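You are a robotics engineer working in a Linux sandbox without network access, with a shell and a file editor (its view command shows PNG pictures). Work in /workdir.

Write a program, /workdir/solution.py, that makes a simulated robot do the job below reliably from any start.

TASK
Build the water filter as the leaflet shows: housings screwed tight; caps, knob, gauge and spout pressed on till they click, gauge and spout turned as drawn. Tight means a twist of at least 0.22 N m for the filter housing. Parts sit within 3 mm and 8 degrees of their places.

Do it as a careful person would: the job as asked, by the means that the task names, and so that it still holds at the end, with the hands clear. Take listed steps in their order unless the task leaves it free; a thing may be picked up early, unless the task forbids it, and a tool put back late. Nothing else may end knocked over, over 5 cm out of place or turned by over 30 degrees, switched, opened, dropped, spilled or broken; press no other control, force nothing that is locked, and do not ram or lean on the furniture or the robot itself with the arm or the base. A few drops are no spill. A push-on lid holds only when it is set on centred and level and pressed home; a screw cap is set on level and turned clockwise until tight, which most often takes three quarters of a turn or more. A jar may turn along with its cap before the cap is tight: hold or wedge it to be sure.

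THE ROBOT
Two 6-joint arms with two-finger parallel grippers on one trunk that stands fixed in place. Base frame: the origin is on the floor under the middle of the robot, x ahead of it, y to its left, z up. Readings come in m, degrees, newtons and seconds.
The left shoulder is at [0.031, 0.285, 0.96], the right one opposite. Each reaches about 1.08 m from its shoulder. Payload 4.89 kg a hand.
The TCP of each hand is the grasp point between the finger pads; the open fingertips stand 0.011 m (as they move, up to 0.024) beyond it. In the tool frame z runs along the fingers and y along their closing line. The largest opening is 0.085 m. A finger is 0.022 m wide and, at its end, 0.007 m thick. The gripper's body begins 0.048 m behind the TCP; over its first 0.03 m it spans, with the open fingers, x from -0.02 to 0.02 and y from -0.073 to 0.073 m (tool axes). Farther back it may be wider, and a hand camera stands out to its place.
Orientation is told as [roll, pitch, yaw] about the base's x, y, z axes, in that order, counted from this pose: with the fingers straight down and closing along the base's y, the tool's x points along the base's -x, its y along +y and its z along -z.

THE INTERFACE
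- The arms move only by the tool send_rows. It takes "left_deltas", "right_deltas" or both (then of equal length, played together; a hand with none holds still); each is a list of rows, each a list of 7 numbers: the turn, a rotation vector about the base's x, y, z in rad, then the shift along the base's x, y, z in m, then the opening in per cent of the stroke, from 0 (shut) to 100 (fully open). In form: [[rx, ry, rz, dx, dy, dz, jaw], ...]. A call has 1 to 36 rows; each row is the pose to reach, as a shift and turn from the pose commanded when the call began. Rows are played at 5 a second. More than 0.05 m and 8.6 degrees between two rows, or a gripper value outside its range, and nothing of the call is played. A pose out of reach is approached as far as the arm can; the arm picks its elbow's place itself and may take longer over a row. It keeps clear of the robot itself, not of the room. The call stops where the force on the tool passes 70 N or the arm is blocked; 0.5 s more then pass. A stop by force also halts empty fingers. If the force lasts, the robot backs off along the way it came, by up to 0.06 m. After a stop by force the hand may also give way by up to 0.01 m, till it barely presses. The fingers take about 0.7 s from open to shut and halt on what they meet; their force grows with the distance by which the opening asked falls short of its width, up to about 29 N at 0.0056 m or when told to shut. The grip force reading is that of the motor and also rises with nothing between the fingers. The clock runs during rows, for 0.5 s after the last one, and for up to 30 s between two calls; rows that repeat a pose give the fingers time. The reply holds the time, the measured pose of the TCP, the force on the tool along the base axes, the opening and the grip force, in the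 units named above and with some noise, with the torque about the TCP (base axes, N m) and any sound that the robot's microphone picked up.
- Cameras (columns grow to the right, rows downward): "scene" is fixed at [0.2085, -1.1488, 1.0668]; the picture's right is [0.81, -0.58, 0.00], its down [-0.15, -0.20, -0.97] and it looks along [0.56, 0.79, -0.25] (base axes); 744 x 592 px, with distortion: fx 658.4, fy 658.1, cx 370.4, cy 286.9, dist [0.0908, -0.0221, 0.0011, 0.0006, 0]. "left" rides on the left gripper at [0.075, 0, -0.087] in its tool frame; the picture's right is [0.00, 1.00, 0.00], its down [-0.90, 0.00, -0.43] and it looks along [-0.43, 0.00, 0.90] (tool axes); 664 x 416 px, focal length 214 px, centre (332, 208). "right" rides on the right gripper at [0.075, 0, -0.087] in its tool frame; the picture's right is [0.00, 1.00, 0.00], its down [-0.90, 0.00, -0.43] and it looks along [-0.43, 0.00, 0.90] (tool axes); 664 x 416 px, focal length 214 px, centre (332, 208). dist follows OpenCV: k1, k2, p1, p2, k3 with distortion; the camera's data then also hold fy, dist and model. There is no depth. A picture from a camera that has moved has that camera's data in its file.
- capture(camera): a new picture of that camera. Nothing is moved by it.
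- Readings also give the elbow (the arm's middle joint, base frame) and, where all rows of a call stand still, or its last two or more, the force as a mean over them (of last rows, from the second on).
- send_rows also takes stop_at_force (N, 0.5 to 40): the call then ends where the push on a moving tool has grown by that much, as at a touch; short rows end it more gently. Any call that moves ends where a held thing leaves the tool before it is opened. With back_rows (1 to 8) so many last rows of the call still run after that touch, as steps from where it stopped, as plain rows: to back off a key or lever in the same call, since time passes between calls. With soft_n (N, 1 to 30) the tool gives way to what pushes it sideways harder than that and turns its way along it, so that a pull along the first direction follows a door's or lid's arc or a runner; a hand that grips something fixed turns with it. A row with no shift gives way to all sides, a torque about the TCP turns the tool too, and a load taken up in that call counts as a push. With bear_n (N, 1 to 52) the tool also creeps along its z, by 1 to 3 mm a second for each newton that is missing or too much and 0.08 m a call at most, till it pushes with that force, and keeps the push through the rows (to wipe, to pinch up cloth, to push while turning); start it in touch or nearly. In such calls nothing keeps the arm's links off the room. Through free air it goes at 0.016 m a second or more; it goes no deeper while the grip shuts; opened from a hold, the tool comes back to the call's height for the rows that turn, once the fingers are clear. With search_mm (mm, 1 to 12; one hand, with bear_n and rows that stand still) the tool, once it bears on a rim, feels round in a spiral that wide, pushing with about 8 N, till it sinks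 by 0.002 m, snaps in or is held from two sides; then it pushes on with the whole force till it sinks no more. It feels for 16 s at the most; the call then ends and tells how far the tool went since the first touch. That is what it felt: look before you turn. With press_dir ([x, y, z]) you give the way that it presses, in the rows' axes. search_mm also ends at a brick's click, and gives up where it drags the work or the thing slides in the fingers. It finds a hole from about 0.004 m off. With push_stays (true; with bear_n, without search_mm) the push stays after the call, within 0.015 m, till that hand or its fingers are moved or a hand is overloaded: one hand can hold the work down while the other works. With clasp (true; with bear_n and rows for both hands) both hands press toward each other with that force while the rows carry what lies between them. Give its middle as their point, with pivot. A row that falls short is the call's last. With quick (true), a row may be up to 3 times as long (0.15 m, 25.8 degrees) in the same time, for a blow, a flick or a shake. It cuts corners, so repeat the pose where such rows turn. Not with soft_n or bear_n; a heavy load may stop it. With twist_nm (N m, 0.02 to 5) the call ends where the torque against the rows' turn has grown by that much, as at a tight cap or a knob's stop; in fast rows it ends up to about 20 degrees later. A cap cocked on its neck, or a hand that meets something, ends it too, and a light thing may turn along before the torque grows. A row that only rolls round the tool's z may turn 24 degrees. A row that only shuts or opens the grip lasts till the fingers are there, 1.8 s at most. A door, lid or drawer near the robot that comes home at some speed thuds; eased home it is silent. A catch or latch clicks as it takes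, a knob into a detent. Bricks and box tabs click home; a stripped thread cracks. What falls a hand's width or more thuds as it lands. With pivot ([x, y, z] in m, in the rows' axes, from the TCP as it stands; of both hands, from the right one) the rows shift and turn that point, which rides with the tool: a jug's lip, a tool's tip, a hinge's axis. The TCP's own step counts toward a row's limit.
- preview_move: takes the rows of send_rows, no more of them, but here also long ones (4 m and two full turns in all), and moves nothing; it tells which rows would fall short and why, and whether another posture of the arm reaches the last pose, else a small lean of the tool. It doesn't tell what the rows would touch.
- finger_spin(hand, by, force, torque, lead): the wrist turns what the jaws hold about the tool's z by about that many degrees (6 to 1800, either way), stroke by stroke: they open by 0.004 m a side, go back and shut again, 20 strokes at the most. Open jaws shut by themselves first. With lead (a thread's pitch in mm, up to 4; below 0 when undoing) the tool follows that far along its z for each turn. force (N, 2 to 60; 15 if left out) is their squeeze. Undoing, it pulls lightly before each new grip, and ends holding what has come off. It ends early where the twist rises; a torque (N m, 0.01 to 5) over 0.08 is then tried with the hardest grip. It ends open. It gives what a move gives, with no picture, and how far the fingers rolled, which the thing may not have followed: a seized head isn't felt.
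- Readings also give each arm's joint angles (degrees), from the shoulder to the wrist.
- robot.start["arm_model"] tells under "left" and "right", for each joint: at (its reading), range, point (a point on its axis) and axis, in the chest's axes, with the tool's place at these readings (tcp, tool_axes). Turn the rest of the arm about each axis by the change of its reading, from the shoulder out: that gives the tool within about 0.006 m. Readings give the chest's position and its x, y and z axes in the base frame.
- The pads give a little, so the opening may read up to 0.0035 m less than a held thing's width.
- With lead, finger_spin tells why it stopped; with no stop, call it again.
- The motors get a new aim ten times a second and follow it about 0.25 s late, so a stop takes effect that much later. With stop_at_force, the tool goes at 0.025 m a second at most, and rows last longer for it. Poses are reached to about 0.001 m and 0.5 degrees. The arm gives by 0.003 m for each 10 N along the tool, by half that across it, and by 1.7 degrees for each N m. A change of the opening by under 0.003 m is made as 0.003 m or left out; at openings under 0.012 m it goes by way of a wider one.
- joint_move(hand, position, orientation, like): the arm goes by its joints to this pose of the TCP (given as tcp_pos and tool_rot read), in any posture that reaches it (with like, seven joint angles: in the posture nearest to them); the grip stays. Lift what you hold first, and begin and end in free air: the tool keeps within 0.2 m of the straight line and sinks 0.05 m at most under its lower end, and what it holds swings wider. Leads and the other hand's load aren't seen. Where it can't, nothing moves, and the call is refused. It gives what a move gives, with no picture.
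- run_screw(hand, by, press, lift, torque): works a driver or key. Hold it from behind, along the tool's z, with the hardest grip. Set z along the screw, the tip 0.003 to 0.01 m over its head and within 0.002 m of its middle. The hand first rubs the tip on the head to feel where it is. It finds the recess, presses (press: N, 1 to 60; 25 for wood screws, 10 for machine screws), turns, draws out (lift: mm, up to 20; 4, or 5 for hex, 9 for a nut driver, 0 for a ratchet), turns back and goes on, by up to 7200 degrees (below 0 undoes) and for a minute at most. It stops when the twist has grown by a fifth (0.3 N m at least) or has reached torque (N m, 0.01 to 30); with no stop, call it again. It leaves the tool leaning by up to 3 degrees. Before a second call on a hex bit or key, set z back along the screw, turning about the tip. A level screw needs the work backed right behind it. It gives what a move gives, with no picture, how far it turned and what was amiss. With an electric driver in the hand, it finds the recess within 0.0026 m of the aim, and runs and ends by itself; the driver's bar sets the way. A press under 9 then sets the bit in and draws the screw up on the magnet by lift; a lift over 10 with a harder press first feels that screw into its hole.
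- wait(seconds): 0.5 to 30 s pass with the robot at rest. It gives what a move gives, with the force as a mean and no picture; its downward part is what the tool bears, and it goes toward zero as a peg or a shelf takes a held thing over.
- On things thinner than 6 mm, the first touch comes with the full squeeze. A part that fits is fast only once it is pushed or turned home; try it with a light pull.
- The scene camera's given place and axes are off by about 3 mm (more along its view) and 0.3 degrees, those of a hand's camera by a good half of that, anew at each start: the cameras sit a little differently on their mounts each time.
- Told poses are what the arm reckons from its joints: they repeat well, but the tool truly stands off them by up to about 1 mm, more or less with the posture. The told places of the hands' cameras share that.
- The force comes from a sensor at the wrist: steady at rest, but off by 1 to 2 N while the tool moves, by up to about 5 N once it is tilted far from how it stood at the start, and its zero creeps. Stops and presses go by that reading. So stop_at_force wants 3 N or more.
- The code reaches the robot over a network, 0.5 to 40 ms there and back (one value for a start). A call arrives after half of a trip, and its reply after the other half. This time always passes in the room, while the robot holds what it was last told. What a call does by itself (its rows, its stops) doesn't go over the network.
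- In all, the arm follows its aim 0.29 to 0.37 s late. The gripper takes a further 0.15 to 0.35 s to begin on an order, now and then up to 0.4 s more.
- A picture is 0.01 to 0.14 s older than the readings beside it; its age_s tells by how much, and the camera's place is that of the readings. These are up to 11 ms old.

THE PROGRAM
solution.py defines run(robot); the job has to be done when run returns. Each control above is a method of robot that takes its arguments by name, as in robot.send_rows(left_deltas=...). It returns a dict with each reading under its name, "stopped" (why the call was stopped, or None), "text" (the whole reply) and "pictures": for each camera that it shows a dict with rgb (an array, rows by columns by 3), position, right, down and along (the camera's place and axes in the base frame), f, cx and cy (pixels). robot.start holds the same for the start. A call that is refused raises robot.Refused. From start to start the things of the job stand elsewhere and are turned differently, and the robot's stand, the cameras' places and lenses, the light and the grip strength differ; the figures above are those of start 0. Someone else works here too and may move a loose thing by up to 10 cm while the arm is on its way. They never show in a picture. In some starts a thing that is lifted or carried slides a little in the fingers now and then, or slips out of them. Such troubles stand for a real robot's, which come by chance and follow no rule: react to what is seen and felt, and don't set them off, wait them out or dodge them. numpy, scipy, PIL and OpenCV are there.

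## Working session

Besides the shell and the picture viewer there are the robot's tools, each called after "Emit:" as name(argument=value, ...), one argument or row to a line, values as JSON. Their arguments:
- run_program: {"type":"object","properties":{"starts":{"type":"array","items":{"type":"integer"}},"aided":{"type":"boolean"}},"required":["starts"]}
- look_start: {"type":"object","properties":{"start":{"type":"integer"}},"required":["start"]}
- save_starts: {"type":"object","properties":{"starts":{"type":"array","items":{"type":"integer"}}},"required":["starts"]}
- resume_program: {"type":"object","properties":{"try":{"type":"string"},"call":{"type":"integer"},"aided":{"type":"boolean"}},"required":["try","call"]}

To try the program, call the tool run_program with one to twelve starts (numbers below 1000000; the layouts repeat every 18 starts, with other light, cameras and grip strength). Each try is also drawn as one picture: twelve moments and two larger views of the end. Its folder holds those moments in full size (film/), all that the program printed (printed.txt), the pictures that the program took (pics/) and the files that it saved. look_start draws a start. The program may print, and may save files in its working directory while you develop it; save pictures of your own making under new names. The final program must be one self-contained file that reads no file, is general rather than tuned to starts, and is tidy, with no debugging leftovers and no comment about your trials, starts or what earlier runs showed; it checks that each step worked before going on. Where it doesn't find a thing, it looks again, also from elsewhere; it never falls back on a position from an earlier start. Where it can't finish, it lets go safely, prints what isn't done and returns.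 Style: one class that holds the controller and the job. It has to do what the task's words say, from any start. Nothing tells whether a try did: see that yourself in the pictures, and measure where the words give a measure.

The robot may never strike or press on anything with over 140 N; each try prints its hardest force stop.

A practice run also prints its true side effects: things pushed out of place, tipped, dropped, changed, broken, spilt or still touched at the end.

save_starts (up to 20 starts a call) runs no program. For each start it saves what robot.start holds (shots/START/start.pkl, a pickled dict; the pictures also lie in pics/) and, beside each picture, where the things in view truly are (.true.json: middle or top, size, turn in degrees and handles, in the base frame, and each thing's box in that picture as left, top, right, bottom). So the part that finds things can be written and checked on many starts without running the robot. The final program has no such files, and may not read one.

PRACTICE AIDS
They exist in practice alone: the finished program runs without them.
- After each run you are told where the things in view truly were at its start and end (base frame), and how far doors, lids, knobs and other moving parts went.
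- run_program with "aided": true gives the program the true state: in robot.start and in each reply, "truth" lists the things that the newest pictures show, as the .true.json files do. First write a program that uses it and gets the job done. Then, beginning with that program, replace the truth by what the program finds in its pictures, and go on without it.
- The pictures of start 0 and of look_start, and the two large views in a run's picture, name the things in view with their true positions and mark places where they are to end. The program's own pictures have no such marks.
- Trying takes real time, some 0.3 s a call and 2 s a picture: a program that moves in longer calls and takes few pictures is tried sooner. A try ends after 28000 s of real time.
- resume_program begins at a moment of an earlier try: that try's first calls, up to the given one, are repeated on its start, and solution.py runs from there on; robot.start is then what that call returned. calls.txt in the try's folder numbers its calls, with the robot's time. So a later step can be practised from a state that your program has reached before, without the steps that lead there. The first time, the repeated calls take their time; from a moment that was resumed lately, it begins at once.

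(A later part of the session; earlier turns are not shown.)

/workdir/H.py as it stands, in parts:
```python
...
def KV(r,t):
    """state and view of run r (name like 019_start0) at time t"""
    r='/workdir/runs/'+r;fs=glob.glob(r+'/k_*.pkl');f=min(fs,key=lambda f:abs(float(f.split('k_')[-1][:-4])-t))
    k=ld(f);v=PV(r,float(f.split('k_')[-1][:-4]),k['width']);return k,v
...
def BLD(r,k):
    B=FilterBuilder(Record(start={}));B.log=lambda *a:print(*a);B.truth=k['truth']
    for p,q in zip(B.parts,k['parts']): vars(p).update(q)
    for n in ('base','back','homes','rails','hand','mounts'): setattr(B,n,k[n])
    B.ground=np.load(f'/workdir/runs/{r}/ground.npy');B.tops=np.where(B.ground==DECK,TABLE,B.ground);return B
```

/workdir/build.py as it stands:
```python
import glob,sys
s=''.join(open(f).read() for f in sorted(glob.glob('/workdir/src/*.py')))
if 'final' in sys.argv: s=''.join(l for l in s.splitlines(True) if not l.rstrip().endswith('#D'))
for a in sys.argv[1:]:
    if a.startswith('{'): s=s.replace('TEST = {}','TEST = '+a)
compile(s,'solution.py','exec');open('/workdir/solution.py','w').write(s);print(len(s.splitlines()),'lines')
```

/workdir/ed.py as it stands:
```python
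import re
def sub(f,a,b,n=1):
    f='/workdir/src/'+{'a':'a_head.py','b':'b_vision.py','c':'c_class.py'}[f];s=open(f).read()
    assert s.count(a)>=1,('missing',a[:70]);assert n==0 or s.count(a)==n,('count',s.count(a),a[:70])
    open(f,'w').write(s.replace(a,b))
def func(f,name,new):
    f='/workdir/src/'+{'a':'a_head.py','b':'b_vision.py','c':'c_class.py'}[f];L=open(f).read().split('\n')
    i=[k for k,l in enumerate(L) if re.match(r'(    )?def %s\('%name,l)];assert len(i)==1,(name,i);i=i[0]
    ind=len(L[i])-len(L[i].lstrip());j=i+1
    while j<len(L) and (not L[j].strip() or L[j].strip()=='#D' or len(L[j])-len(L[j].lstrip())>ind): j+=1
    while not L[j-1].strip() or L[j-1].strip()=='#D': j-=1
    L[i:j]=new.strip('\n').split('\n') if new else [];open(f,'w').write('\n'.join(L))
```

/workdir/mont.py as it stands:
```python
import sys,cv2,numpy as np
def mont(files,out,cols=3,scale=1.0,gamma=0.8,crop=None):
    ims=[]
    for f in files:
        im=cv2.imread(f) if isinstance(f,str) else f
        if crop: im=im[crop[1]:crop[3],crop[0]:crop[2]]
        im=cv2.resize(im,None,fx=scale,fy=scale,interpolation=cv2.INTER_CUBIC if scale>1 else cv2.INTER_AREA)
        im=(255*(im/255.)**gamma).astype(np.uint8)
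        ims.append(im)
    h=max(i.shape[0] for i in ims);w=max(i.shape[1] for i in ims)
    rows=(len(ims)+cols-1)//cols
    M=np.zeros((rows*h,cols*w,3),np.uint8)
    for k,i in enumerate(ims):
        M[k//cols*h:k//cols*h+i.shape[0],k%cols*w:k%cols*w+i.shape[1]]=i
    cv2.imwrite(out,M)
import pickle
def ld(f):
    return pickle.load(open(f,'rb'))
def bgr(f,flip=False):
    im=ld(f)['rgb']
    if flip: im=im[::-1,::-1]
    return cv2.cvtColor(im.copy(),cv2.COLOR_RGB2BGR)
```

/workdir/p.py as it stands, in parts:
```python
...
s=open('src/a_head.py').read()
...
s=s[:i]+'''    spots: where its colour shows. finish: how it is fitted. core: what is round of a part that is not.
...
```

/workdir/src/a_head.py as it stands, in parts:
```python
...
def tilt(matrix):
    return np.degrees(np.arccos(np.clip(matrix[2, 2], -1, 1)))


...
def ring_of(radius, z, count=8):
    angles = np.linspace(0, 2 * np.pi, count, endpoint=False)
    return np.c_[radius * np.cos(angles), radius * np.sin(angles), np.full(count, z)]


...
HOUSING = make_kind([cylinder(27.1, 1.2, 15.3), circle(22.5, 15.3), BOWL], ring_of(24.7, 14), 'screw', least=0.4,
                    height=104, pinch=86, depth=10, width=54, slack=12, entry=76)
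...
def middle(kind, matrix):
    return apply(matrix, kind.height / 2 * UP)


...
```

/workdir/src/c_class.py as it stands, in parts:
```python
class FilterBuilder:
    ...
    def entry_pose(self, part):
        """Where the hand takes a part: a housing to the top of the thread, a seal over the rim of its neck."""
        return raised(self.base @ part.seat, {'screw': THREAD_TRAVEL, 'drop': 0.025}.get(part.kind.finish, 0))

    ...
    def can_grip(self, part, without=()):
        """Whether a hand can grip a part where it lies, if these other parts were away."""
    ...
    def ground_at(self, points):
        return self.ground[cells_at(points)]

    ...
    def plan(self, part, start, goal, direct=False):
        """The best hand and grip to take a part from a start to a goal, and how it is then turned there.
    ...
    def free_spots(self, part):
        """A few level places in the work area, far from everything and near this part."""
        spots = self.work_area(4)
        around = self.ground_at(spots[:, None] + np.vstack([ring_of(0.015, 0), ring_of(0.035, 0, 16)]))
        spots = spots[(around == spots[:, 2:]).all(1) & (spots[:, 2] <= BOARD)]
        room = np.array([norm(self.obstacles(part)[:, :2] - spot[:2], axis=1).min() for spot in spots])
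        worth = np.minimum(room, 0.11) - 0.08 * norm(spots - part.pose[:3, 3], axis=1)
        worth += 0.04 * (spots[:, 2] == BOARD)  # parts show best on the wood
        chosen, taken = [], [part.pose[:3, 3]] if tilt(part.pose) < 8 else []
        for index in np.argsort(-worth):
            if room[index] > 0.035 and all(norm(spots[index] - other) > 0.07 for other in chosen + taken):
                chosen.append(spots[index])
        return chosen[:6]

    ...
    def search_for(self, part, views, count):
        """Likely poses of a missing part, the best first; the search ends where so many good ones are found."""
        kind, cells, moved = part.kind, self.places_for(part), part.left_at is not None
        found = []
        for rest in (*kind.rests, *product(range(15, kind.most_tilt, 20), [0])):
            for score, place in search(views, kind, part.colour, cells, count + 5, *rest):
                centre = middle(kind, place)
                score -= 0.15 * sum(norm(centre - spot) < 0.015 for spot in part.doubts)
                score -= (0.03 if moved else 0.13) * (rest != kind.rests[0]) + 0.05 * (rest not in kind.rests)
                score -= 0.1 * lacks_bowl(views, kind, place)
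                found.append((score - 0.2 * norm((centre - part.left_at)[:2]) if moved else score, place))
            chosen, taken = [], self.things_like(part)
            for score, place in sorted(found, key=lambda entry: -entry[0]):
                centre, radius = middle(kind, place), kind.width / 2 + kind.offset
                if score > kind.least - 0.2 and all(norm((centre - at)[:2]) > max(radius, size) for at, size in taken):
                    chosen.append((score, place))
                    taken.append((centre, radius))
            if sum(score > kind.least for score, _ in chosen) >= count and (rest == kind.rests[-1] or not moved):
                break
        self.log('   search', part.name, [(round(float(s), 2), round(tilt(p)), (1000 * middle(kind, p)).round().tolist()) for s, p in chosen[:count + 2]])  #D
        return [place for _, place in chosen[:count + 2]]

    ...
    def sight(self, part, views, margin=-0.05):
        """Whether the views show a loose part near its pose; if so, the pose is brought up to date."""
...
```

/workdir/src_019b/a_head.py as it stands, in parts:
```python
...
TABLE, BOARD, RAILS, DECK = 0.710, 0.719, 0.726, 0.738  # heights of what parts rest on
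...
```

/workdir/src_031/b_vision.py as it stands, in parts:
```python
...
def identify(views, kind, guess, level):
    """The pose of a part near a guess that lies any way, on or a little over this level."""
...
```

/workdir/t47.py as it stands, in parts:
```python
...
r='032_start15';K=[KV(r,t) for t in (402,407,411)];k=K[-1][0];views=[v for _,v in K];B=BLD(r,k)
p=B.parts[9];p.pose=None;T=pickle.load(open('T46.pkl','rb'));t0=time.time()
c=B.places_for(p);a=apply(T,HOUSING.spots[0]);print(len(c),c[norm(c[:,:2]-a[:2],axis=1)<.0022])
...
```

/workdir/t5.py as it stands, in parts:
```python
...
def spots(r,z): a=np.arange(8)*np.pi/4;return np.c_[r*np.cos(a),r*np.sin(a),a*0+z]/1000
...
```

```bash
cd /workdir && cat > e17.py <<'EOF'
from ed import *
sub('c', "for rest in (*kind.rests, *product(range(15, kind.most_tilt, 20), [0])):", "for rest in dict.fromkeys([*kind.rests, *product(range(15, kind.most_tilt, 15), [0])]):")
EOF
python3 e17.py && cat > t48.py <<'EOF'
from H import *
r='032_start15';K=[KV(r,t) for t in (402,407,411)];k=K[-1][0];views=[v for _,v in K];B=BLD(r,k)
p=B.parts[9];p.pose=None;t0=time.time()
f=B.search_for(p,views,1);print(time.time()-t0)
p.pose=identify(views,HOUSING,f[0],B.ground_at(middle(HOUSING,f[0])+ring_of(.02,0)).min());print(tilt(p.pose),middle(HOUSING,p.pose),B.sight(p,views))
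print('direct',B.plan(p,p.pose,B.entry_pose(p),True),'grip',B.can_grip(p),[s.round(3) for s in B.free_spots(p)])
r='032_start9';k,v=KV(r,139.2);B=BLD(r,k);p=B.parts[12];print([s.round(3).tolist() for s in B.free_spots(p)])
EOF
cd tmpd && PYTHONPATH=/workdir python3 ../t48.py; cd ..; (python3 dry.py 0 2 > o1.txt 2>&1 & python3 dry.py 1 2 > o2.txt 2>&1; wait); cut -c1-40 o1.txt o2.txt | tr '\n' ' '; grep -c FAIL o1.txt o2.txt
```

```text
_start1 869s 393 calls cpu 18: R0!5.0(4, _start3 885s 407 calls cpu 18: R0!5.3(3, _start5 872s 400 calls cpu 18: R0!5.0(4, _start7 881s 401 calls cpu 22: L0!5.6(4, start15 886s 399 calls cpu 19: R0!5.0(4, start17 969s 436 calls cpu 34: R0!5.1(4, _start2 898s 415 calls cpu 19: R10!7.4(3 _start4 865s 394 calls cpu 18: R0!5.3(3, _start6 873s 396 calls cpu 18: R0!5.4(4, _start8 864s 390 calls cpu 19: R0!5.1(4, start16 893s 406 calls cpu 19: R0!5.1(4, start18 876s 403 calls cpu 19: R0!5.4(2, o1.txt:0
o2.txt:0
Traceback (most recent call last):
  File "/workdir/tmpd/../t48.py", line 1, in <module>
    from H import *
  File "/workdir/H.py", line 3, in <module>
    for f in sorted(glob.glob('/workdir/src/*.py')): exec(compile(open(f).read(),f,'exec'))
                                                     ~~~~^^^^^^^^^^^^^^^^^^^^^^^^^^^^^^^^^^
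  File "/workdir/src/a_head.py", line 11, in <module>
    import cv2
ModuleNotFoundError: No module named 'cv2'
```

```bash
cd /workdir && cat t44.py | head -30; awk '$1>975 && $1<1130' runs/032_start9/log.txt | cut -c1-170 | head -30
```

```text
from rp import *
import re
for r in sys.argv[1:]:
    f='/workdir/runs/%s/state.pkl'%r
    R=Rep.__new__(Rep);d='/workdir/runs/'+r
    R.ts=[float(l.split()[1]) for l in open(d+'/calls.txt') if 'capture' in l]
    R.fs=sorted((x for x in glob.glob(d+'/pics/*.png') if '/000_' not in x),key=lambda x:int(x.split('/')[-1].split('_')[0]));R.k=0
    B=R.B=FilterBuilder(Record(start={}));L=[];B.log=lambda *a:L.append(a);B.truth=None;B.note=lambda *a:None
    B.travel=lambda *a:None;B.use=lambda h:setattr(B,'hand',h)
    def look(): R.k+=1;return R.view(R.k-1)
    B.look=look;os.chdir('/workdir/tmpd');t=time.time();B.get_bearings()
    S=[a for a in L if 'search' in a[0]];need={'seal':3,'centring':3,'housing':3}
    row=[]
    for _,name,c in S:
        n=need.get(name.split()[0],1)
        row.append(name.replace('cartridge','C').replace('centring ','').replace('drip ','').replace(' ','')[:7]+' '+('%.2f'%c[n-1][0] if len(c)>=n else 'MISSING')+''.join('^%d'%x[1] for x in c[:n] if x[1]>4)+('/%.2f'%c[n][0] if len(c)>n else ''))
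    print(r[4:],'%.0fs back %.3f'%(time.time()-t,B.back),*row,flush=True)
 975.9   561    leg [ 0.695 -0.223  0.744] [ 0.66  -0.202  0.744]
 979.3   561 INJECTED DROP gauge [ 0.657 -0.089  0.806] None
 979.3   561 SETBACK it slipped out of the fingers
 979.3   561 == gauge
 987.5   561       base edges 559 0.67
 987.5   561    base [-0.2 -0.2] 0.67 [696.9   4.8 736. ] tilt 0.0 yaw -88.0 err [-0.1  0.8  0. ] yaw -88 tilt 0
1003.2   576    search gauge [(0.49, 160, [663.0, -110.0, 754.0])]
1035.7   578    identified [(0.43, 160), (0.43, 161), (0.4, 160), (0.4, 160), (0.23, 61), (0.22, 54), (0.22, 90), (0.2, 180)]
1035.7   578    sight3 0.53 [ 663.7 -110.6  753.7] tilt 160.4 yaw 100.0 
1035.7   605    rearrange 90 [ 0.552 -0.07   0.727] 0 12
1035.7   606    plan right cost 9.9 lean 130 yaw 100 -> -0 [-17.3   0.    4.5] gaps 4 1000
1067.3   606    sight4 0.54 [ 663.6 -110.6  753.7] tilt 160.4 yaw 100.3 
1073.1   606    width 0.0351 [-7.7 -1.9  2.5]
1081.4   606    leg [ 0.667 -0.115  0.797] [ 0.552 -0.07   0.78 ]
1082.9   606       other 0.29 against 0.28 [ 0.9 -0.8 -0.1]
1082.9   606       other 0.30 against 0.28 [ 0.2 -0.7  0.9]
1082.9   606    held 0.28 [564.7 -69.7 747.6] tilt 88.2 yaw 1.3 
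1082.9   606       in hand [ 0.2 -0.8  0.6] 2.4 deg
1088.6   606    * None stopped in row 9 (right hand): the force on the tool changed by as muc
1091.6   606 == gauge
1093.7   606    * thud, thud None
1107.3   608    identified [(0.17, 180), (0.16, 90), (0.15, 90), (0.14, 54), (0.14, 90), (0.14, 75), (0.14, 90), (0.13, 43)]
1107.3   608       ways [(np.float64(0.19), np.float64(0.1), np.float64(-0.89), 180), (np.float64(0.1), np.float64(0.05), np.float64(0.0), 0)]
1107.3   608    sight3 0.10 [569.7 -51.5 722. ] tilt 0.0 yaw -3.0 
1126.8   622    search gauge []
```

```bash
cd /workdir && cat > e18.py <<'EOF'
from ed import *
sub('c', '''        worth += 0.04 * (spots[:, 2] == BOARD)  # parts show best on the wood
''', '''        worth += 0.03 * (spots[:, 2] == BOARD)  # parts show best on the wood
        worth += 0.7 * np.minimum(spots[:, 0] - np.min(self.homes, axis=0)[0], 0.08)  # away from the table's edge
''')
EOF
python3 e18.py && sed -i "1a os.chdir('/workdir/tmpd')" t48.py && sed -i "s#open('T46#open('/workdir/T46#" t48.py && python3 t48.py; cat t24.py | head -30
```

```text
   search housing 1 [(0.29, 104, [753.0, 63.0, 756.0]), (0.21, 136, [570.0, -92.0, 790.0])]
27.466607570648193
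   sight3 0.35 [753.   63.4 756.4] tilt 104.8 yaw 108.7 
104.83275204598975 [0.75 0.06 0.76] True
direct None grip True [array([0.72, 0.1 , 0.72]), array([0.67, 0.16, 0.72]), array([0.67, 0.24, 0.72]), array([0.62, 0.03, 0.71]), array([ 0.61, -0.14,  0.71]), array([ 0.6 , -0.05,  0.71])]
[[0.708, -0.418, 0.719], [0.696, -0.346, 0.719], [0.564, -0.058, 0.71], [0.564, -0.142, 0.71], [0.576, 0.014, 0.71], [0.696, 0.326, 0.719]]
from H import *
os.chdir('tmpd')
def tryit(r,t,name,n=4):
    print('--',r,name)
    k,v=KV(r,t);B=BLD(r,k);p=[p for p in B.parts if p.name==name][0];B.inspect=lambda p:[]
    if p.kind is SEAL and tilt(p.pose)>90: p.pose=p.pose@pose(.005*UP,pitch=180)
    print(middle(p.kind,p.pose)*1000,round(tilt(p.pose)),round(heading(p.pose)),'can',B.can_grip(p))
    for n in range(n):
        t0=time.time();plan=B.plan(p,p.pose,B.entry_pose(p),True)
        if plan: B.tell(p,p.pose,B.entry_pose(p),plan);break
        B.pick=lambda *a:None
        def sd(part,goal): part.pose=goal
        B.set_down=sd
        try: B.rearrange(p,[])
        except RuntimeError as e: print(e);break
C=[('023_start5',140,'seal 1'),('023_start5',498,'seal 2'),('023_start2',174,'seal 2'),('023_start6',144,'seal 1'),('023_start6',530,'seal 2'),('023_start10',180,'seal 1'),('023_start8',149,'sediment cartridge'),('023_start14',822,'housing 2')]
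if __name__=='__main__':
  for c in C[int(sys.argv[1])::2]: tryit(*c)
```

```bash
cd /workdir && python3 build.py final && awk 'length>120{print FILENAME": "FNR}' solution.py; python3 unused.py; python3 -m pyflakes solution.py 2>/dev/null; grep -n "TEST\|self.log\|self.note\|truth\|open(\|pickle\|WAYS\|FITS\|import " solution.py; grep -n "#" solution.py | cut -c1-170; python3 -c "
import importlib.util as u;s=u.spec_from_file_location('s','solution.py');m=u.module_from_spec(s);s.loader.exec_module(m);print('ok',len(m.STEPS))"; cp solution.py final_033.py; cp -r src src_033
```

```text
1705 lines
unused def __init__
undefined? measure shape
undefined? measure spots
undefined? measure colour
undefined? model shape
undefined? model start
undefined? model frame
undefined? model views
undefined? measure shape
undefined? measure shape
set()
7:from itertools import product
8:from types import SimpleNamespace as Record
10:import cv2
11:import numpy as np
12:from numpy.linalg import inv, norm
13:from scipy.spatial.transform import Rotation
16:LEVELS = TABLE, BOARD, RAILS, DECK = 0.710, 0.719, 0.726, 0.738  # heights of what parts rest on
17:CELL = 0.003                                                     # of the map of the table
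21:STIFFNESS = np.array([5000, 5000, 2400])                         # N/m, of the arm with the fingers down
22:HOVER = 0.012                                                    # a part is lined up this far over its socket
24:TIGHT = 0.36                                                     # N m, well over the twist that is asked
30:# Poses
98:# The arms and hands
155:# The parts
292:# The leaflet: name, kind, colour, socket, place on the base (to the right and to the back), height and yaw.
332:    if kind is SEAL:  # both corners of the inner finger have to reach under the middle of the wall
337:# Vision
630:    if not aslant:  # the free fit counts where it is clearly better, as for a part that leans on the edge of a board
633:    beside = ring_of(0.007, 0, 24)  # a match on a long straight edge is just as good a little farther along
716:    # The job
929:        self.bear(26)  # a twist can spring the catch
1006:        over = 0.006 * UP * (part.kind is SEAL)  # the fingertips stand out under a seal
1059:    # Screwing
1123:    # Planning
1174:        opened[:2, 1, 2] += part.kind.graze - 0.002  # the fingertips may come as near to a thing as to the ground
1191:        elif kind is CAP and abs(start[2, 2]) + abs(goal[2, 2]) < 0.3:  # it may also be taken by its two ends
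1257:        worth += 0.03 * (spots[:, 2] == BOARD)  # parts show best on the wood
1258:        worth += 0.7 * np.minimum(spots[:, 0] - np.min(self.homes, axis=0)[0], 0.08)  # away from the table's edge
1276:    # Seeing
1515:            least = 0.52  # false matches mostly lie aslant
1550:        if kind is SPOUT and part.grip[1, 0] > 0.7:  # the arch hides all else, and shows nothing but the roll
1595:    # Moving
ok 20
```

Emit:
run_program(
  starts=[3025,3027,3028,3029,3031,3033,3034,3036,3037,3039,3040,3041],
)

```text
start 3025: the program ran to its end; ended at 1184 s after 548 calls; force stops 0; side effects: none; picture: runs/033_start3025/film.png
truly, at the start (base frame, m): water filter base middle [0.689, -0.156, 0.736], turned -92.0 degrees; seal ring middle [0.608, -0.576, 0.728], turned 0.0 degrees; sediment cartridge middle [0.653, 0.18, 0.764], turned -177.0 degrees; centring ring middle [0.58, 0.262, 0.724], turned -177.0 degrees; seal ring middle [0.608, -0.49, 0.728], turned 0.0 degrees; carbon cartridge middle [0.657, 0.094, 0.764], turned -177.0 degrees; centring ring middle [0.585, 0.177, 0.724], turned -177.0 degrees; seal ring middle [0.608, -0.404, 0.728], turned 0.0 degrees; mineral cartridge middle [0.648, 0.266, 0.764], turned -177.0 degrees; centring ring middle [0.589, 0.091, 0.724], turned -177.0 degrees; drip tray middle [0.752, -0.5, 0.73], turned 0.0 degrees; drip grid middle [0.77, -0.663, 0.727], turned -108.0 degrees; filter housing middle [0.728, 0.27, 0.771], turned -177.0 degrees; drain cap middle [0.68, -0.495, 0.727], turned 0.0 degrees; filter housing middle [0.732, 0.184, 0.771], turned -177.0 degrees; drain cap middle [0.688, -0.656, 0.719], turned 21.0 degrees
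truly, at the end (base frame, m): water filter base middle [0.687, -0.155, 0.736], turned -92.0 degrees; seal ring middle [0.714, -0.182, 0.74], turned -92.0 degrees; sediment cartridge middle [0.72, -0.017, 0.783], turned -179.0 degrees; centring ring middle [0.714, -0.181, 0.821], turned -179.0 degrees; seal ring middle [0.718, -0.1, 0.74], turned -92.0 degrees; carbon cartridge middle [0.717, -0.099, 0.783], turned -179.0 degrees; centring ring middle [0.717, -0.099, 0.821], turned -179.0 degrees; seal ring middle [0.72, -0.018, 0.74], turned -92.0 degrees; mineral cartridge middle [0.714, -0.181, 0.783], turned -179.0 degrees; centring ring middle [0.72, -0.017, 0.821], turned -179.0 degrees; drip tray middle [0.653, -0.289, 0.749], turned -92.0 degrees; drip grid middle [0.653, -0.289, 0.759], turned -92.0 degrees; filter housing middle [0.714, -0.181, 0.795], turned 143.0 degrees; drain cap middle [0.65, -0.014, 0.747], turned 1.0 degrees; filter housing middle [0.717, -0.099, 0.795], turned -157.0 degrees; drain cap middle [0.647, -0.096, 0.747], turned 64.0 degrees
The water filter is built.

start 3027: the program ran to its end; ended at 1445 s after 649 calls; force stops 0; side effects: none; picture: runs/033_start3027/film.png
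truly, at the start (base frame, m): water filter base middle [0.76, -0.05, 0.736], turned -90.0 degrees; seal ring middle [0.659, -0.47, 0.728], turned -2.0 degrees; sediment cartridge middle [0.697, 0.319, 0.764], turned 179.0 degrees; centring ring middle [0.63, 0.406, 0.724], turned 179.0 degrees; seal ring middle [0.663, -0.384, 0.728], turned -2.0 degrees; carbon cartridge middle [0.695, 0.233, 0.764], turned 179.0 degrees; centring ring middle [0.629, 0.32, 0.724], turned 179.0 degrees; seal ring middle [0.667, -0.298, 0.728], turned -2.0 degrees; mineral cartridge middle [0.698, 0.405, 0.764], turned 179.0 degrees; centring ring middle [0.627, 0.234, 0.724], turned 179.0 degrees; drip tray middle [0.806, -0.4, 0.73], turned -2.0 degrees; drip grid middle [0.822, -0.508, 0.737], turned 26.0 degrees; filter housing middle [0.778, 0.403, 0.771], turned 179.0 degrees; drain cap middle [0.735, -0.392, 0.727], turned -2.0 degrees; filter housing middle [0.777, 0.317, 0.771], turned 179.0 degrees; drain cap middle [0.778, -0.615, 0.719], turned 73.0 degrees
truly, at the end (base frame, m): water filter base middle [0.758, -0.051, 0.736], turned -90.0 degrees; seal ring middle [0.786, -0.076, 0.74], turned 92.0 degrees; sediment cartridge middle [0.784, 0.089, 0.783], turned -180.0 degrees; centring ring middle [0.787, -0.074, 0.821], turned 179.0 degrees; seal ring middle [0.785, 0.008, 0.74], turned 88.0 degrees; carbon cartridge middle [0.786, 0.007, 0.783], turned 179.0 degrees; centring ring middle [0.786, 0.008, 0.821], turned 179.0 degrees; seal ring middle [0.785, 0.088, 0.74], turned -89.0 degrees; mineral cartridge middle [0.787, -0.075, 0.783], turned 179.0 degrees; centring ring middle [0.784, 0.089, 0.821], turned -30.0 degrees; drip tray middle [0.73, -0.186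, 0.749], turned -89.0 degrees; drip grid middle [0.73, -0.185, 0.759], turned 91.0 degrees; filter housing middle [0.786, -0.075, 0.795], turned 86.0 degrees; drain cap middle [0.715, 0.089, 0.747], turned -81.0 degrees; filter housing middle [0.785, 0.007, 0.795], turned 143.0 degrees; drain cap middle [0.715, 0.007, 0.747], turned 33.0 degrees
housing 3: it slipped out of the fingers.
The water filter is built.

start 3028: the program ran to its end; ended at 1141 s after 536 calls; force stops 0; side effects: none; picture: runs/033_start3028/film.png
truly, at the start (base frame, m): water filter base middle [0.73, -0.102, 0.736], turned -90.0 degrees; seal ring middle [0.621, -0.519, 0.728], turned -3.0 degrees; sediment cartridge middle [0.668, 0.24, 0.764], turned -180.0 degrees; centring ring middle [0.6, 0.326, 0.724], turned 180.0 degrees; seal ring middle [0.625, -0.433, 0.728], turned -3.0 degrees; carbon cartridge middle [0.668, 0.154, 0.764], turned -180.0 degrees; centring ring middle [0.6, 0.24, 0.724], turned 180.0 degrees; seal ring middle [0.629, -0.347, 0.728], turned -3.0 degrees; mineral cartridge middle [0.668, 0.326, 0.764], turned 180.0 degrees; centring ring middle [0.6, 0.154, 0.724], turned 180.0 degrees; drip tray middle [0.768, -0.45, 0.73], turned -3.0 degrees; drip grid middle [0.697, -0.564, 0.736], turned 78.0 degrees; filter housing middle [0.748, 0.326, 0.771], turned 180.0 degrees; drain cap middle [0.697, -0.442, 0.727], turned -3.0 degrees; filter housing middle [0.748, 0.24, 0.771], turned 180.0 degrees; drain cap middle [0.709, -0.668, 0.719], turned 40.0 degrees
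truly, at the end (base frame, m): water filter base middle [0.731, -0.102, 0.736], turned -90.0 degrees; seal ring middle [0.759, -0.127, 0.74], turned 91.0 degrees; sediment cartridge middle [0.76, 0.037, 0.783], turned 180.0 degrees; centring ring middle [0.76, -0.128, 0.821], turned 179.0 degrees; seal ring middle [0.759, -0.045, 0.74], turned 92.0 degrees; carbon cartridge middle [0.76, -0.045, 0.783], turned 180.0 degrees; centring ring middle [0.761, -0.045, 0.821], turned 180.0 degrees; seal ring middle [0.761, 0.038, 0.74], turned -86.0 degrees; mineral cartridge middle [0.759, -0.127, 0.783], turned 179.0 degrees; centring ring middle [0.761, 0.037, 0.821], turned 180.0 degrees; drip tray middle [0.701, -0.237, 0.749], turned -91.0 degrees; drip grid middle [0.701, -0.237, 0.759], turned 89.0 degrees; filter housing middle [0.759, -0.127, 0.795], turned 142.0 degrees; drain cap middle [0.69, 0.038, 0.747], turned -3.0 degrees; filter housing middle [0.759, -0.045, 0.795], turned -157.0 degrees; drain cap middle [0.689, -0.044, 0.747], turned 77.0 degrees
The water filter is built.

start 3029: the program ran to its end; ended at 1093 s after 541 calls; force stops 0; side effects: none; picture: runs/033_start3029/film.png
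truly, at the start (base frame, m): water filter base middle [0.706, -0.098, 0.736], turned -86.0 degrees; seal ring middle [0.608, -0.526, 0.728], turned 0.0 degrees; sediment cartridge middle [0.668, 0.24, 0.764], turned 180.0 degrees; centring ring middle [0.6, 0.326, 0.724], turned 180.0 degrees; seal ring middle [0.608, -0.44, 0.728], turned 0.0 degrees; carbon cartridge middle [0.668, 0.154, 0.764], turned 180.0 degrees; centring ring middle [0.6, 0.24, 0.724], turned 180.0 degrees; seal ring middle [0.608, -0.354, 0.728], turned 0.0 degrees; mineral cartridge middle [0.668, 0.326, 0.764], turned 180.0 degrees; centring ring middle [0.6, 0.154, 0.724], turned 180.0 degrees; drip tray middle [0.752, -0.45, 0.73], turned 0.0 degrees; drip grid middle [0.665, -0.594, 0.727], turned 92.0 degrees; filter housing middle [0.748, 0.326, 0.771], turned 180.0 degrees; drain cap middle [0.68, -0.445, 0.727], turned 0.0 degrees; filter housing middle [0.748, 0.24, 0.771], turned 180.0 degrees; drain cap middle [0.696, -0.507, 0.727], turned 71.0 degrees
truly, at the end (base frame, m): water filter base middle [0.706, -0.097, 0.736], turned -87.0 degrees; seal ring middle [0.736, -0.12, 0.74], turned -96.0 degrees; sediment cartridge middle [0.727, 0.044, 0.783], turned -176.0 degrees; centring ring middle [0.736, -0.119, 0.821], turned -176.0 degrees; seal ring middle [0.731, -0.037, 0.74], turned -95.0 degrees; carbon cartridge middle [0.731, -0.038, 0.783], turned -176.0 degrees; centring ring middle [0.73, -0.038, 0.821], turned -176.0 degrees; seal ring middle [0.725, 0.044, 0.74], turned -95.0 degrees; mineral cartridge middle [0.736, -0.119, 0.783], turned -176.0 degrees; centring ring middle [0.726, 0.044, 0.821], turned -176.0 degrees; drip tray middle [0.686, -0.234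, 0.749], turned -87.0 degrees; drip grid middle [0.686, -0.235, 0.759], turned 92.0 degrees; filter housing middle [0.736, -0.12, 0.795], turned 147.0 degrees; drain cap middle [0.656, 0.04, 0.747], turned -76.0 degrees; filter housing middle [0.731, -0.038, 0.795], turned 147.0 degrees; drain cap middle [0.661, -0.042, 0.747], turned 35.0 degrees
The water filter is built.

start 3031: the program ran to its end; ended at 1148 s after 530 calls; force stops 0; side effects: none; picture: runs/033_start3031/film.png
truly, at the start (base frame, m): water filter base middle [0.732, 0.053, 0.736], turned -93.0 degrees; seal ring middle [0.658, -0.376, 0.728], turned 0.0 degrees; sediment cartridge middle [0.706, 0.406, 0.764], turned -179.0 degrees; centring ring middle [0.637, 0.491, 0.724], turned -179.0 degrees; seal ring middle [0.658, -0.29, 0.728], turned 0.0 degrees; carbon cartridge middle [0.708, 0.32, 0.764], turned -179.0 degrees; centring ring middle [0.638, 0.405, 0.724], turned -179.0 degrees; seal ring middle [0.658, -0.204, 0.728], turned 0.0 degrees; mineral cartridge middle [0.705, 0.492, 0.764], turned -179.0 degrees; centring ring middle [0.64, 0.319, 0.724], turned -179.0 degrees; drip tray middle [0.802, -0.3, 0.73], turned 0.0 degrees; drip grid middle [0.771, -0.41, 0.736], turned -1.0 degrees; filter housing middle [0.785, 0.494, 0.771], turned -179.0 degrees; drain cap middle [0.73, -0.295, 0.727], turned 0.0 degrees; filter housing middle [0.786, 0.408, 0.771], turned -179.0 degrees; drain cap middle [0.815, -0.486, 0.719], turned -6.0 degrees
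truly, at the end (base frame, m): water filter base middle [0.731, 0.052, 0.736], turned -93.0 degrees; seal ring middle [0.758, 0.027, 0.74], turned -94.0 degrees; sediment cartridge middle [0.768, 0.189, 0.783], turned 178.0 degrees; centring ring middle [0.759, 0.026, 0.821], turned 178.0 degrees; seal ring middle [0.763, 0.109, 0.74], turned -94.0 degrees; carbon cartridge middle [0.763, 0.108, 0.783], turned 177.0 degrees; centring ring middle [0.763, 0.108, 0.821], turned 177.0 degrees; seal ring middle [0.767, 0.191, 0.74], turned -93.0 degrees; mineral cartridge middle [0.758, 0.026, 0.783], turned 178.0 degrees; centring ring middle [0.768, 0.189, 0.821], turned 177.0 degrees; drip tray middle [0.694, -0.081, 0.749], turned -93.0 degrees; drip grid middle [0.694, -0.081, 0.759], turned 87.0 degrees; filter housing middle [0.758, 0.026, 0.795], turned -159.0 degrees; drain cap middle [0.698, 0.194, 0.747], turned -13.0 degrees; filter housing middle [0.763, 0.108, 0.795], turned -159.0 degrees; drain cap middle [0.693, 0.112, 0.747], turned 31.0 degrees
The water filter is built.

start 3033: the program ran to its end; ended at 1203 s after 562 calls; force stops 0; side effects: none; picture: runs/033_start3033/film.png
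truly, at the start (base frame, m): water filter base middle [0.697, 0.004, 0.736], turned -88.0 degrees; seal ring middle [0.619, -0.413, 0.728], turned -1.0 degrees; sediment cartridge middle [0.659, 0.367, 0.764], turned -175.0 degrees; centring ring middle [0.583, 0.446, 0.724], turned -175.0 degrees; seal ring middle [0.621, -0.327, 0.728], turned -1.0 degrees; carbon cartridge middle [0.668, 0.282, 0.764], turned -175.0 degrees; centring ring middle [0.592, 0.361, 0.724], turned -175.0 degrees; seal ring middle [0.622, -0.241, 0.728], turned -1.0 degrees; mineral cartridge middle [0.651, 0.453, 0.764], turned -175.0 degrees; centring ring middle [0.6, 0.275, 0.724], turned -175.0 degrees; drip tray middle [0.764, -0.34, 0.73], turned -1.0 degrees; drip grid middle [0.656, -0.52, 0.727], turned 105.0 degrees; filter housing middle [0.731, 0.46, 0.771], turned -175.0 degrees; drain cap middle [0.693, -0.334, 0.727], turned -1.0 degrees; filter housing middle [0.739, 0.375, 0.771], turned -175.0 degrees; drain cap middle [0.548, -0.463, 0.719], turned 1.0 degrees
truly, at the end (base frame, m): water filter base middle [0.695, 0.003, 0.736], turned -88.0 degrees; seal ring middle [0.724, -0.019, 0.74], turned -90.0 degrees; sediment cartridge middle [0.719, 0.144, 0.783], turned -173.0 degrees; centring ring middle [0.725, -0.02, 0.821], turned -172.0 degrees; seal ring middle [0.72, 0.062, 0.74], turned -87.0 degrees; carbon cartridge middle [0.722, 0.062, 0.783], turned -173.0 degrees; centring ring middle [0.722, 0.062, 0.821], turned -173.0 degrees; seal ring middle [0.719, 0.143, 0.74], turned -88.0 degrees; mineral cartridge middle [0.724, -0.02, 0.783], turned -173.0 degrees; centring ring middle [0.719, 0.144, 0.821], turned -173.0 degrees; drip tray middle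 [0.671, -0.133, 0.749], turned -88.0 degrees; drip grid middle [0.672, -0.133, 0.759], turned 91.0 degrees; filter housing middle [0.724, -0.02, 0.795], turned 151.0 degrees; drain cap middle [0.649, 0.142, 0.747], turned -75.0 degrees; filter housing middle [0.721, 0.062, 0.795], turned 151.0 degrees; drain cap middle [0.651, 0.06, 0.747], turned -37.0 degrees
The water filter is built.

start 3034: the program ran to its end; ended at 1185 s after 573 calls; force stops 0; side effects: none; picture: runs/033_start3034/film.png
truly, at the start (base frame, m): water filter base middle [0.696, 0.0, 0.736], turned -84.0 degrees; seal ring middle [0.621, -0.422, 0.728], turned -1.0 degrees; sediment cartridge middle [0.653, 0.355, 0.764], turned 177.0 degrees; centring ring middle [0.59, 0.445, 0.724], turned 177.0 degrees; seal ring middle [0.623, -0.336, 0.728], turned -1.0 degrees; carbon cartridge middle [0.648, 0.269, 0.764], turned 177.0 degrees; centring ring middle [0.585, 0.359, 0.724], turned 177.0 degrees; seal ring middle [0.625, -0.25, 0.728], turned -1.0 degrees; mineral cartridge middle [0.658, 0.441, 0.764], turned 177.0 degrees; centring ring middle [0.58, 0.273, 0.724], turned 177.0 degrees; drip tray middle [0.767, -0.349, 0.73], turned -1.0 degrees; drip grid middle [0.73, -0.427, 0.736], turned -171.0 degrees; filter housing middle [0.738, 0.436, 0.771], turned 177.0 degrees; drain cap middle [0.695, -0.343, 0.727], turned -1.0 degrees; filter housing middle [0.733, 0.35, 0.771], turned 177.0 degrees; drain cap middle [0.68, -0.542, 0.719], turned -155.0 degrees
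truly, at the end (base frame, m): water filter base middle [0.697, 0.001, 0.736], turned -84.0 degrees; seal ring middle [0.727, -0.019, 0.74], turned 86.0 degrees; sediment cartridge middle [0.711, 0.143, 0.783], turned 168.0 degrees; centring ring middle [0.728, -0.02, 0.821], turned 173.0 degrees; seal ring middle [0.719, 0.061, 0.74], turned 86.0 degrees; carbon cartridge middle [0.719, 0.062, 0.783], turned 172.0 degrees; centring ring middle [0.719, 0.062, 0.821], turned 172.0 degrees; seal ring middle [0.71, 0.143, 0.74], turned 88.0 degrees; mineral cartridge middle [0.727, -0.02, 0.783], turned 172.0 degrees; centring ring middle [0.711, 0.143, 0.821], turned 172.0 degrees; drip tray middle [0.682, -0.136, 0.749], turned -85.0 degrees; drip grid middle [0.683, -0.137, 0.759], turned -85.0 degrees; filter housing middle [0.727, -0.02, 0.795], turned 145.0 degrees; drain cap middle [0.641, 0.136, 0.747], turned -73.0 degrees; filter housing middle [0.719, 0.062, 0.795], turned 146.0 degrees; drain cap middle [0.649, 0.054, 0.747], turned 173.0 degrees
The water filter is built.

start 3036: the program ran to its end; ended at 1210 s after 575 calls; force stops 0; side effects: none; picture: runs/033_start3036/film.png
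truly, at the start (base frame, m): water filter base middle [0.69, -0.001, 0.736], turned -94.0 degrees; seal ring middle [0.608, -0.426, 0.728], turned 0.0 degrees; sediment cartridge middle [0.669, 0.332, 0.764], turned 179.0 degrees; centring ring middle [0.603, 0.419, 0.724], turned 179.0 degrees; seal ring middle [0.608, -0.34, 0.728], turned 0.0 degrees; carbon cartridge middle [0.668, 0.246, 0.764], turned 179.0 degrees; centring ring middle [0.601, 0.333, 0.724], turned 179.0 degrees; seal ring middle [0.608, -0.254, 0.728], turned 0.0 degrees; mineral cartridge middle [0.671, 0.418, 0.764], turned 179.0 degrees; centring ring middle [0.6, 0.248, 0.724], turned 179.0 degrees; drip tray middle [0.752, -0.35, 0.73], turned 0.0 degrees; drip grid middle [0.713, -0.571, 0.727], turned -123.0 degrees; filter housing middle [0.751, 0.416, 0.771], turned 179.0 degrees; drain cap middle [0.68, -0.345, 0.727], turned 0.0 degrees; filter housing middle [0.749, 0.33, 0.771], turned 179.0 degrees; drain cap middle [0.68, -0.507, 0.719], turned 44.0 degrees
truly, at the end (base frame, m): water filter base middle [0.69, -0.001, 0.736], turned -94.0 degrees; seal ring middle [0.716, -0.028, 0.74], turned -84.0 degrees; sediment cartridge middle [0.729, 0.136, 0.783], turned 175.0 degrees; centring ring middle [0.717, -0.028, 0.821], turned 174.0 degrees; seal ring middle [0.723, 0.055, 0.74], turned -84.0 degrees; carbon cartridge middle [0.723, 0.054, 0.783], turned 174.0 degrees; centring ring middle [0.723, 0.054, 0.821], turned 174.0 degrees; seal ring middle [0.729, 0.137, 0.74], turned -86.0 degrees; mineral cartridge middle [0.717, -0.027, 0.783], turned 174.0 degrees; centring ring middle [0.73, 0.136, 0.821], turned 174.0 degrees; drip tray middle [0.651, -0.133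, 0.749], turned -95.0 degrees; drip grid middle [0.651, -0.133, 0.759], turned -95.0 degrees; filter housing middle [0.716, -0.027, 0.795], turned -163.0 degrees; drain cap middle [0.659, 0.142, 0.747], turned -14.0 degrees; filter housing middle [0.723, 0.055, 0.795], turned -162.0 degrees; drain cap middle [0.653, 0.06, 0.747], turned 78.0 degrees
gauge: it has slid too far in the fingers.
The water filter is built.

start 3037: the program ran to its end; ended at 1630 s after 650 calls; force stops 0; side effects: none; picture: runs/033_start3037/film.png
truly, at the start (base frame, m): water filter base middle [0.78, -0.114, 0.736], turned -89.0 degrees; seal ring middle [0.708, -0.526, 0.728], turned 0.0 degrees; sediment cartridge middle [0.752, 0.249, 0.764], turned 179.0 degrees; centring ring middle [0.686, 0.336, 0.724], turned 179.0 degrees; seal ring middle [0.708, -0.44, 0.728], turned 0.0 degrees; carbon cartridge middle [0.751, 0.163, 0.764], turned 179.0 degrees; centring ring middle [0.684, 0.25, 0.724], turned 179.0 degrees; seal ring middle [0.708, -0.354, 0.728], turned 0.0 degrees; mineral cartridge middle [0.754, 0.335, 0.764], turned 179.0 degrees; centring ring middle [0.683, 0.164, 0.724], turned 179.0 degrees; drip tray middle [0.852, -0.45, 0.73], turned 0.0 degrees; drip grid middle [0.862, -0.64, 0.727], turned 151.0 degrees; filter housing middle [0.834, 0.333, 0.771], turned 179.0 degrees; drain cap middle [0.78, -0.445, 0.727], turned 0.0 degrees; filter housing middle [0.832, 0.247, 0.771], turned 179.0 degrees; drain cap middle [0.779, -0.633, 0.719], turned -82.0 degrees
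truly, at the end (base frame, m): water filter base middle [0.779, -0.113, 0.736], turned -88.0 degrees; seal ring middle [0.807, -0.137, 0.74], turned -88.0 degrees; sediment cartridge middle [0.803, 0.028, 0.783], turned 180.0 degrees; centring ring middle [0.808, -0.135, 0.821], turned 178.0 degrees; seal ring middle [0.806, -0.054, 0.74], turned -86.0 degrees; carbon cartridge middle [0.805, -0.054, 0.783], turned 180.0 degrees; centring ring middle [0.806, -0.054, 0.821], turned 180.0 degrees; seal ring middle [0.804, 0.027, 0.74], turned -87.0 degrees; mineral cartridge middle [0.808, -0.135, 0.783], turned 179.0 degrees; centring ring middle [0.804, 0.029, 0.821], turned 180.0 degrees; drip tray middle [0.852, -0.45, 0.73], turned 0.0 degrees; drip grid middle [0.862, -0.64, 0.727], turned 151.0 degrees; filter housing middle [0.808, -0.136, 0.795], turned 133.0 degrees; drain cap middle [0.822, -0.172, 0.749], turned 98.0 degrees; filter housing middle [0.805, -0.054, 0.795], turned 144.0 degrees; drain cap middle [0.779, -0.633, 0.719], turned -82.0 degrees
white cap: it slipped out of the fingers.
white cap: it is no longer where it was.
Stopped: the white cap was not found.
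Not done: white cap, black cap, blue cap, gauge, knob, drip tray, drip grid, spout.

start 3039: the program ran to its end; ended at 1286 s after 598 calls; force stops 0; side effects: none; picture: runs/033_start3039/film.png
truly, at the start (base frame, m): water filter base middle [0.735, -0.157, 0.736], turned -89.0 degrees; seal ring middle [0.608, -0.576, 0.728], turned 0.0 degrees; sediment cartridge middle [0.668, 0.203, 0.764], turned 177.0 degrees; centring ring middle [0.604, 0.293, 0.724], turned 177.0 degrees; seal ring middle [0.608, -0.49, 0.728], turned 0.0 degrees; carbon cartridge middle [0.663, 0.117, 0.764], turned 177.0 degrees; centring ring middle [0.6, 0.207, 0.724], turned 177.0 degrees; seal ring middle [0.608, -0.404, 0.728], turned 0.0 degrees; mineral cartridge middle [0.672, 0.289, 0.764], turned 177.0 degrees; centring ring middle [0.595, 0.121, 0.724], turned 177.0 degrees; drip tray middle [0.752, -0.5, 0.73], turned 0.0 degrees; drip grid middle [0.679, -0.551, 0.736], turned -89.0 degrees; filter housing middle [0.752, 0.285, 0.771], turned 177.0 degrees; drain cap middle [0.68, -0.495, 0.727], turned 0.0 degrees; filter housing middle [0.748, 0.199, 0.771], turned 177.0 degrees; drain cap middle [0.679, -0.659, 0.718], turned 31.0 degrees
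truly, at the end (base frame, m): water filter base middle [0.735, -0.156, 0.736], turned -89.0 degrees; seal ring middle [0.764, -0.18, 0.74], turned -91.0 degrees; sediment cartridge middle [0.761, -0.016, 0.783], turned 178.0 degrees; centring ring middle [0.763, -0.18, 0.821], turned 178.0 degrees; seal ring middle [0.762, -0.099, 0.74], turned -89.0 degrees; carbon cartridge middle [0.762, -0.098, 0.783], turned 178.0 degrees; centring ring middle [0.762, -0.098, 0.821], turned 177.0 degrees; seal ring middle [0.761, -0.015, 0.74], turned -89.0 degrees; mineral cartridge middle [0.764, -0.18, 0.783], turned 177.0 degrees; centring ring middle [0.761, -0.016, 0.821], turned 178.0 degrees; drip tray middle [0.709, -0.292, 0.749], turned -89.0 degrees; drip grid middle [0.709, -0.291, 0.759], turned -89.0 degrees; filter housing middle [0.763, -0.18, 0.795], turned 131.0 degrees; drain cap middle [0.691, -0.017, 0.747], turned -110.0 degrees; filter housing middle [0.762, -0.098, 0.795], turned 141.0 degrees; drain cap middle [0.692, -0.099, 0.747], turned 144.0 degrees
The water filter is built.

start 3040: the program ran to its end; ended at 1528 s after 660 calls; force stops 0; side effects: none; picture: runs/033_start3040/film.png
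truly, at the start (base frame, m): water filter base middle [0.812, -0.109, 0.736], turned -87.0 degrees; seal ring middle [0.708, -0.526, 0.728], turned 0.0 degrees; sediment cartridge middle [0.758, 0.242, 0.764], turned 176.0 degrees; centring ring middle [0.697, 0.333, 0.724], turned 176.0 degrees; seal ring middle [0.708, -0.44, 0.728], turned 0.0 degrees; carbon cartridge middle [0.752, 0.156, 0.764], turned 176.0 degrees; centring ring middle [0.69, 0.247, 0.724], turned 176.0 degrees; seal ring middle [0.708, -0.354, 0.728], turned 0.0 degrees; mineral cartridge middle [0.765, 0.328, 0.764], turned 176.0 degrees; centring ring middle [0.684, 0.161, 0.724], turned 176.0 degrees; drip tray middle [0.852, -0.45, 0.73], turned 0.0 degrees; drip grid middle [0.75, -0.616, 0.727], turned 44.0 degrees; filter housing middle [0.844, 0.322, 0.771], turned 176.0 degrees; drain cap middle [0.78, -0.445, 0.727], turned 0.0 degrees; filter housing middle [0.838, 0.236, 0.771], turned 176.0 degrees; drain cap middle [0.858, -0.62, 0.719], turned 12.0 degrees
truly, at the end (base frame, m): water filter base middle [0.814, -0.11, 0.736], turned -87.0 degrees; seal ring middle [0.843, -0.131, 0.74], turned -89.0 degrees; sediment cartridge middle [0.835, 0.032, 0.783], turned 179.0 degrees; centring ring middle [0.843, -0.133, 0.821], turned 169.0 degrees; seal ring middle [0.838, -0.049, 0.74], turned -86.0 degrees; carbon cartridge middle [0.839, -0.051, 0.783], turned 179.0 degrees; centring ring middle [0.839, -0.051, 0.821], turned 179.0 degrees; seal ring middle [0.834, 0.032, 0.74], turned -78.0 degrees; mineral cartridge middle [0.843, -0.132, 0.783], turned 169.0 degrees; centring ring middle [0.834, 0.031, 0.821], turned 179.0 degrees; drip tray middle [0.792, -0.246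, 0.749], turned -87.0 degrees; drip grid middle [0.792, -0.246, 0.759], turned 91.0 degrees; filter housing middle [0.843, -0.132, 0.795], turned 132.0 degrees; drain cap middle [0.764, 0.028, 0.747], turned -86.0 degrees; filter housing middle [0.839, -0.05, 0.795], turned 138.0 degrees; drain cap middle [0.769, -0.054, 0.747], turned 43.0 degrees
blue cap: there is no way for the arm.
blue cap: there is no way for the arm.
blue cap: there is no way for the arm.
The water filter is built.

start 3041: the program ran to its end; ended at 1207 s after 552 calls; force stops 0; side effects: none; picture: runs/033_start3041/film.png
truly, at the start (base frame, m): water filter base middle [0.701, -0.012, 0.736], turned -91.0 degrees; seal ring middle [0.628, -0.432, 0.728], turned -1.0 degrees; sediment cartridge middle [0.649, 0.356, 0.764], turned -178.0 degrees; centring ring middle [0.578, 0.44, 0.724], turned -178.0 degrees; seal ring middle [0.629, -0.346, 0.728], turned -1.0 degrees; carbon cartridge middle [0.651, 0.27, 0.764], turned -178.0 degrees; centring ring middle [0.581, 0.354, 0.724], turned -178.0 degrees; seal ring middle [0.63, -0.26, 0.728], turned -1.0 degrees; mineral cartridge middle [0.646, 0.442, 0.764], turned -178.0 degrees; centring ring middle [0.583, 0.268, 0.724], turned -178.0 degrees; drip tray middle [0.773, -0.358, 0.73], turned -1.0 degrees; drip grid middle [0.759, -0.5, 0.732], turned -12.0 degrees; filter housing middle [0.726, 0.444, 0.771], turned -178.0 degrees; drain cap middle [0.701, -0.352, 0.727], turned -1.0 degrees; filter housing middle [0.729, 0.358, 0.771], turned -178.0 degrees; drain cap middle [0.546, -0.37, 0.719], turned 149.0 degrees
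truly, at the end (base frame, m): water filter base middle [0.701, -0.013, 0.736], turned -91.0 degrees; seal ring middle [0.729, -0.036, 0.74], turned 90.0 degrees; sediment cartridge middle [0.732, 0.127, 0.783], turned -180.0 degrees; centring ring middle [0.729, -0.038, 0.821], turned -179.0 degrees; seal ring middle [0.731, 0.044, 0.74], turned 90.0 degrees; carbon cartridge middle [0.73, 0.044, 0.783], turned -180.0 degrees; centring ring middle [0.731, 0.044, 0.821], turned -180.0 degrees; seal ring middle [0.732, 0.125, 0.74], turned 89.0 degrees; mineral cartridge middle [0.729, -0.037, 0.783], turned -180.0 degrees; centring ring middle [0.733, 0.126, 0.821], turned -179.0 degrees; drip tray middle [0.669, -0.147, 0.749], turned -91.0 degrees; drip grid middle [0.669, -0.147, 0.759], turned -90.0 degrees; filter housing middle [0.728, -0.037, 0.795], turned -155.0 degrees; drain cap middle [0.662, 0.128, 0.747], turned 1.0 degrees; filter housing middle [0.73, 0.045, 0.795], turned -154.0 degrees; drain cap middle [0.66, 0.046, 0.747], turned -177.0 degrees
The water filter is built.
```

```bash
cd /workdir && cat endv.py && python3 endv.py 033 && cp m.png m_end.png; cat pv.py; grep -n "left the tool\|capture" runs/033_start3037/calls.txt | awk '$2>770' | cut -c1-110 | head -40
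```

```text
import sys,glob,cv2,numpy as np
ims=[]
for r in sorted(glob.glob('runs/%s_*'%sys.argv[1])):
    fs=sorted((x for x in glob.glob(r+'/pics/*.png') if '/000_' not in x),key=lambda x:int(x.split('/')[-1].split('_')[0]))
    im=cv2.imread(fs[-1]);im=(255*(im/255.)**.6).astype(np.uint8)[20:300,120:620];cv2.putText(im,r[-4:],(5,20),0,.7,(0,255,255),2);ims.append(im)
while len(ims)%3: ims.append(ims[0]*0)
cv2.imwrite('m.png',np.vstack([np.hstack(ims[i:i+3]) for i in range(0,len(ims),3)]))
import sys,glob,cv2,numpy as np
r='runs/'+sys.argv[1];ts=[float(l.split()[1]) for l in open(r+'/calls.txt') if 'capture' in l]
fs=sorted((x for x in glob.glob(r+'/pics/*.png') if '/000_' not in x),key=lambda x:int(x.split('/')[-1].split('_')[0]))
t0,t1=map(float,sys.argv[2:4]);I=[(t,f) for t,f in zip(ts,fs) if t0<=t<=t1][::int(sys.argv[4]) if len(sys.argv)>4 else 1][:9];ims=[]
for t,f in I:
    im=(255*(cv2.imread(f)/255.)**.6).astype(np.uint8)[:340,60:604];cv2.putText(im,'%.0f'%t,(5,20),0,.7,(0,255,255),2);ims.append(im)
while len(ims)%3: ims.append(ims[0]*0)
cv2.imwrite('m.png',np.vstack([np.hstack(ims[i:i+3]) for i in range(0,len(ims),3)]));print([t for t,f in I])
387:387 883.1 s capture
390:390 888.2 s capture
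392:392 891.5 s capture
401:401 906.0 s capture
403:403 910.1 s capture
405:405 917.1 s capture
407:407 921.5 s capture
409:409 925.8 s capture
411:411 943.9 s capture
413:413 948.5 s capture
416:416 957.5 s capture
419:419 972.1 s capture
422:422 978.5 s capture
424:424 982.5 s capture
426:426 985.5 s capture
428:428 990.0 s capture
431:431 999.1 s capture
434:434 1011.0 s capture
436:436 1015.4 s capture
438:438 1019.8 s capture
441:441 1042.3 s capture
443:443 1046.7 s capture
445:445 1051.0 s capture
447:447 1055.4 s capture
449:449 1057.4 s capture
451:451 1059.5 s capture
453:453 1061.5 s capture
456:456 1066.9 s capture
458:458 1069.1 s capture
460:460 1071.5 s capture
462:462 1073.6 s capture
464:464 1076.2 s capture
466:466 1110.5 s capture
468:468 1114.9 s capture
470:470 1119.2 s capture
472:472 1123.0 s capture
474:474 1125.2 s capture
476:476 1127.5 s capture
478:478 1129.7 s capture
480:480 1132.3 s capture
```

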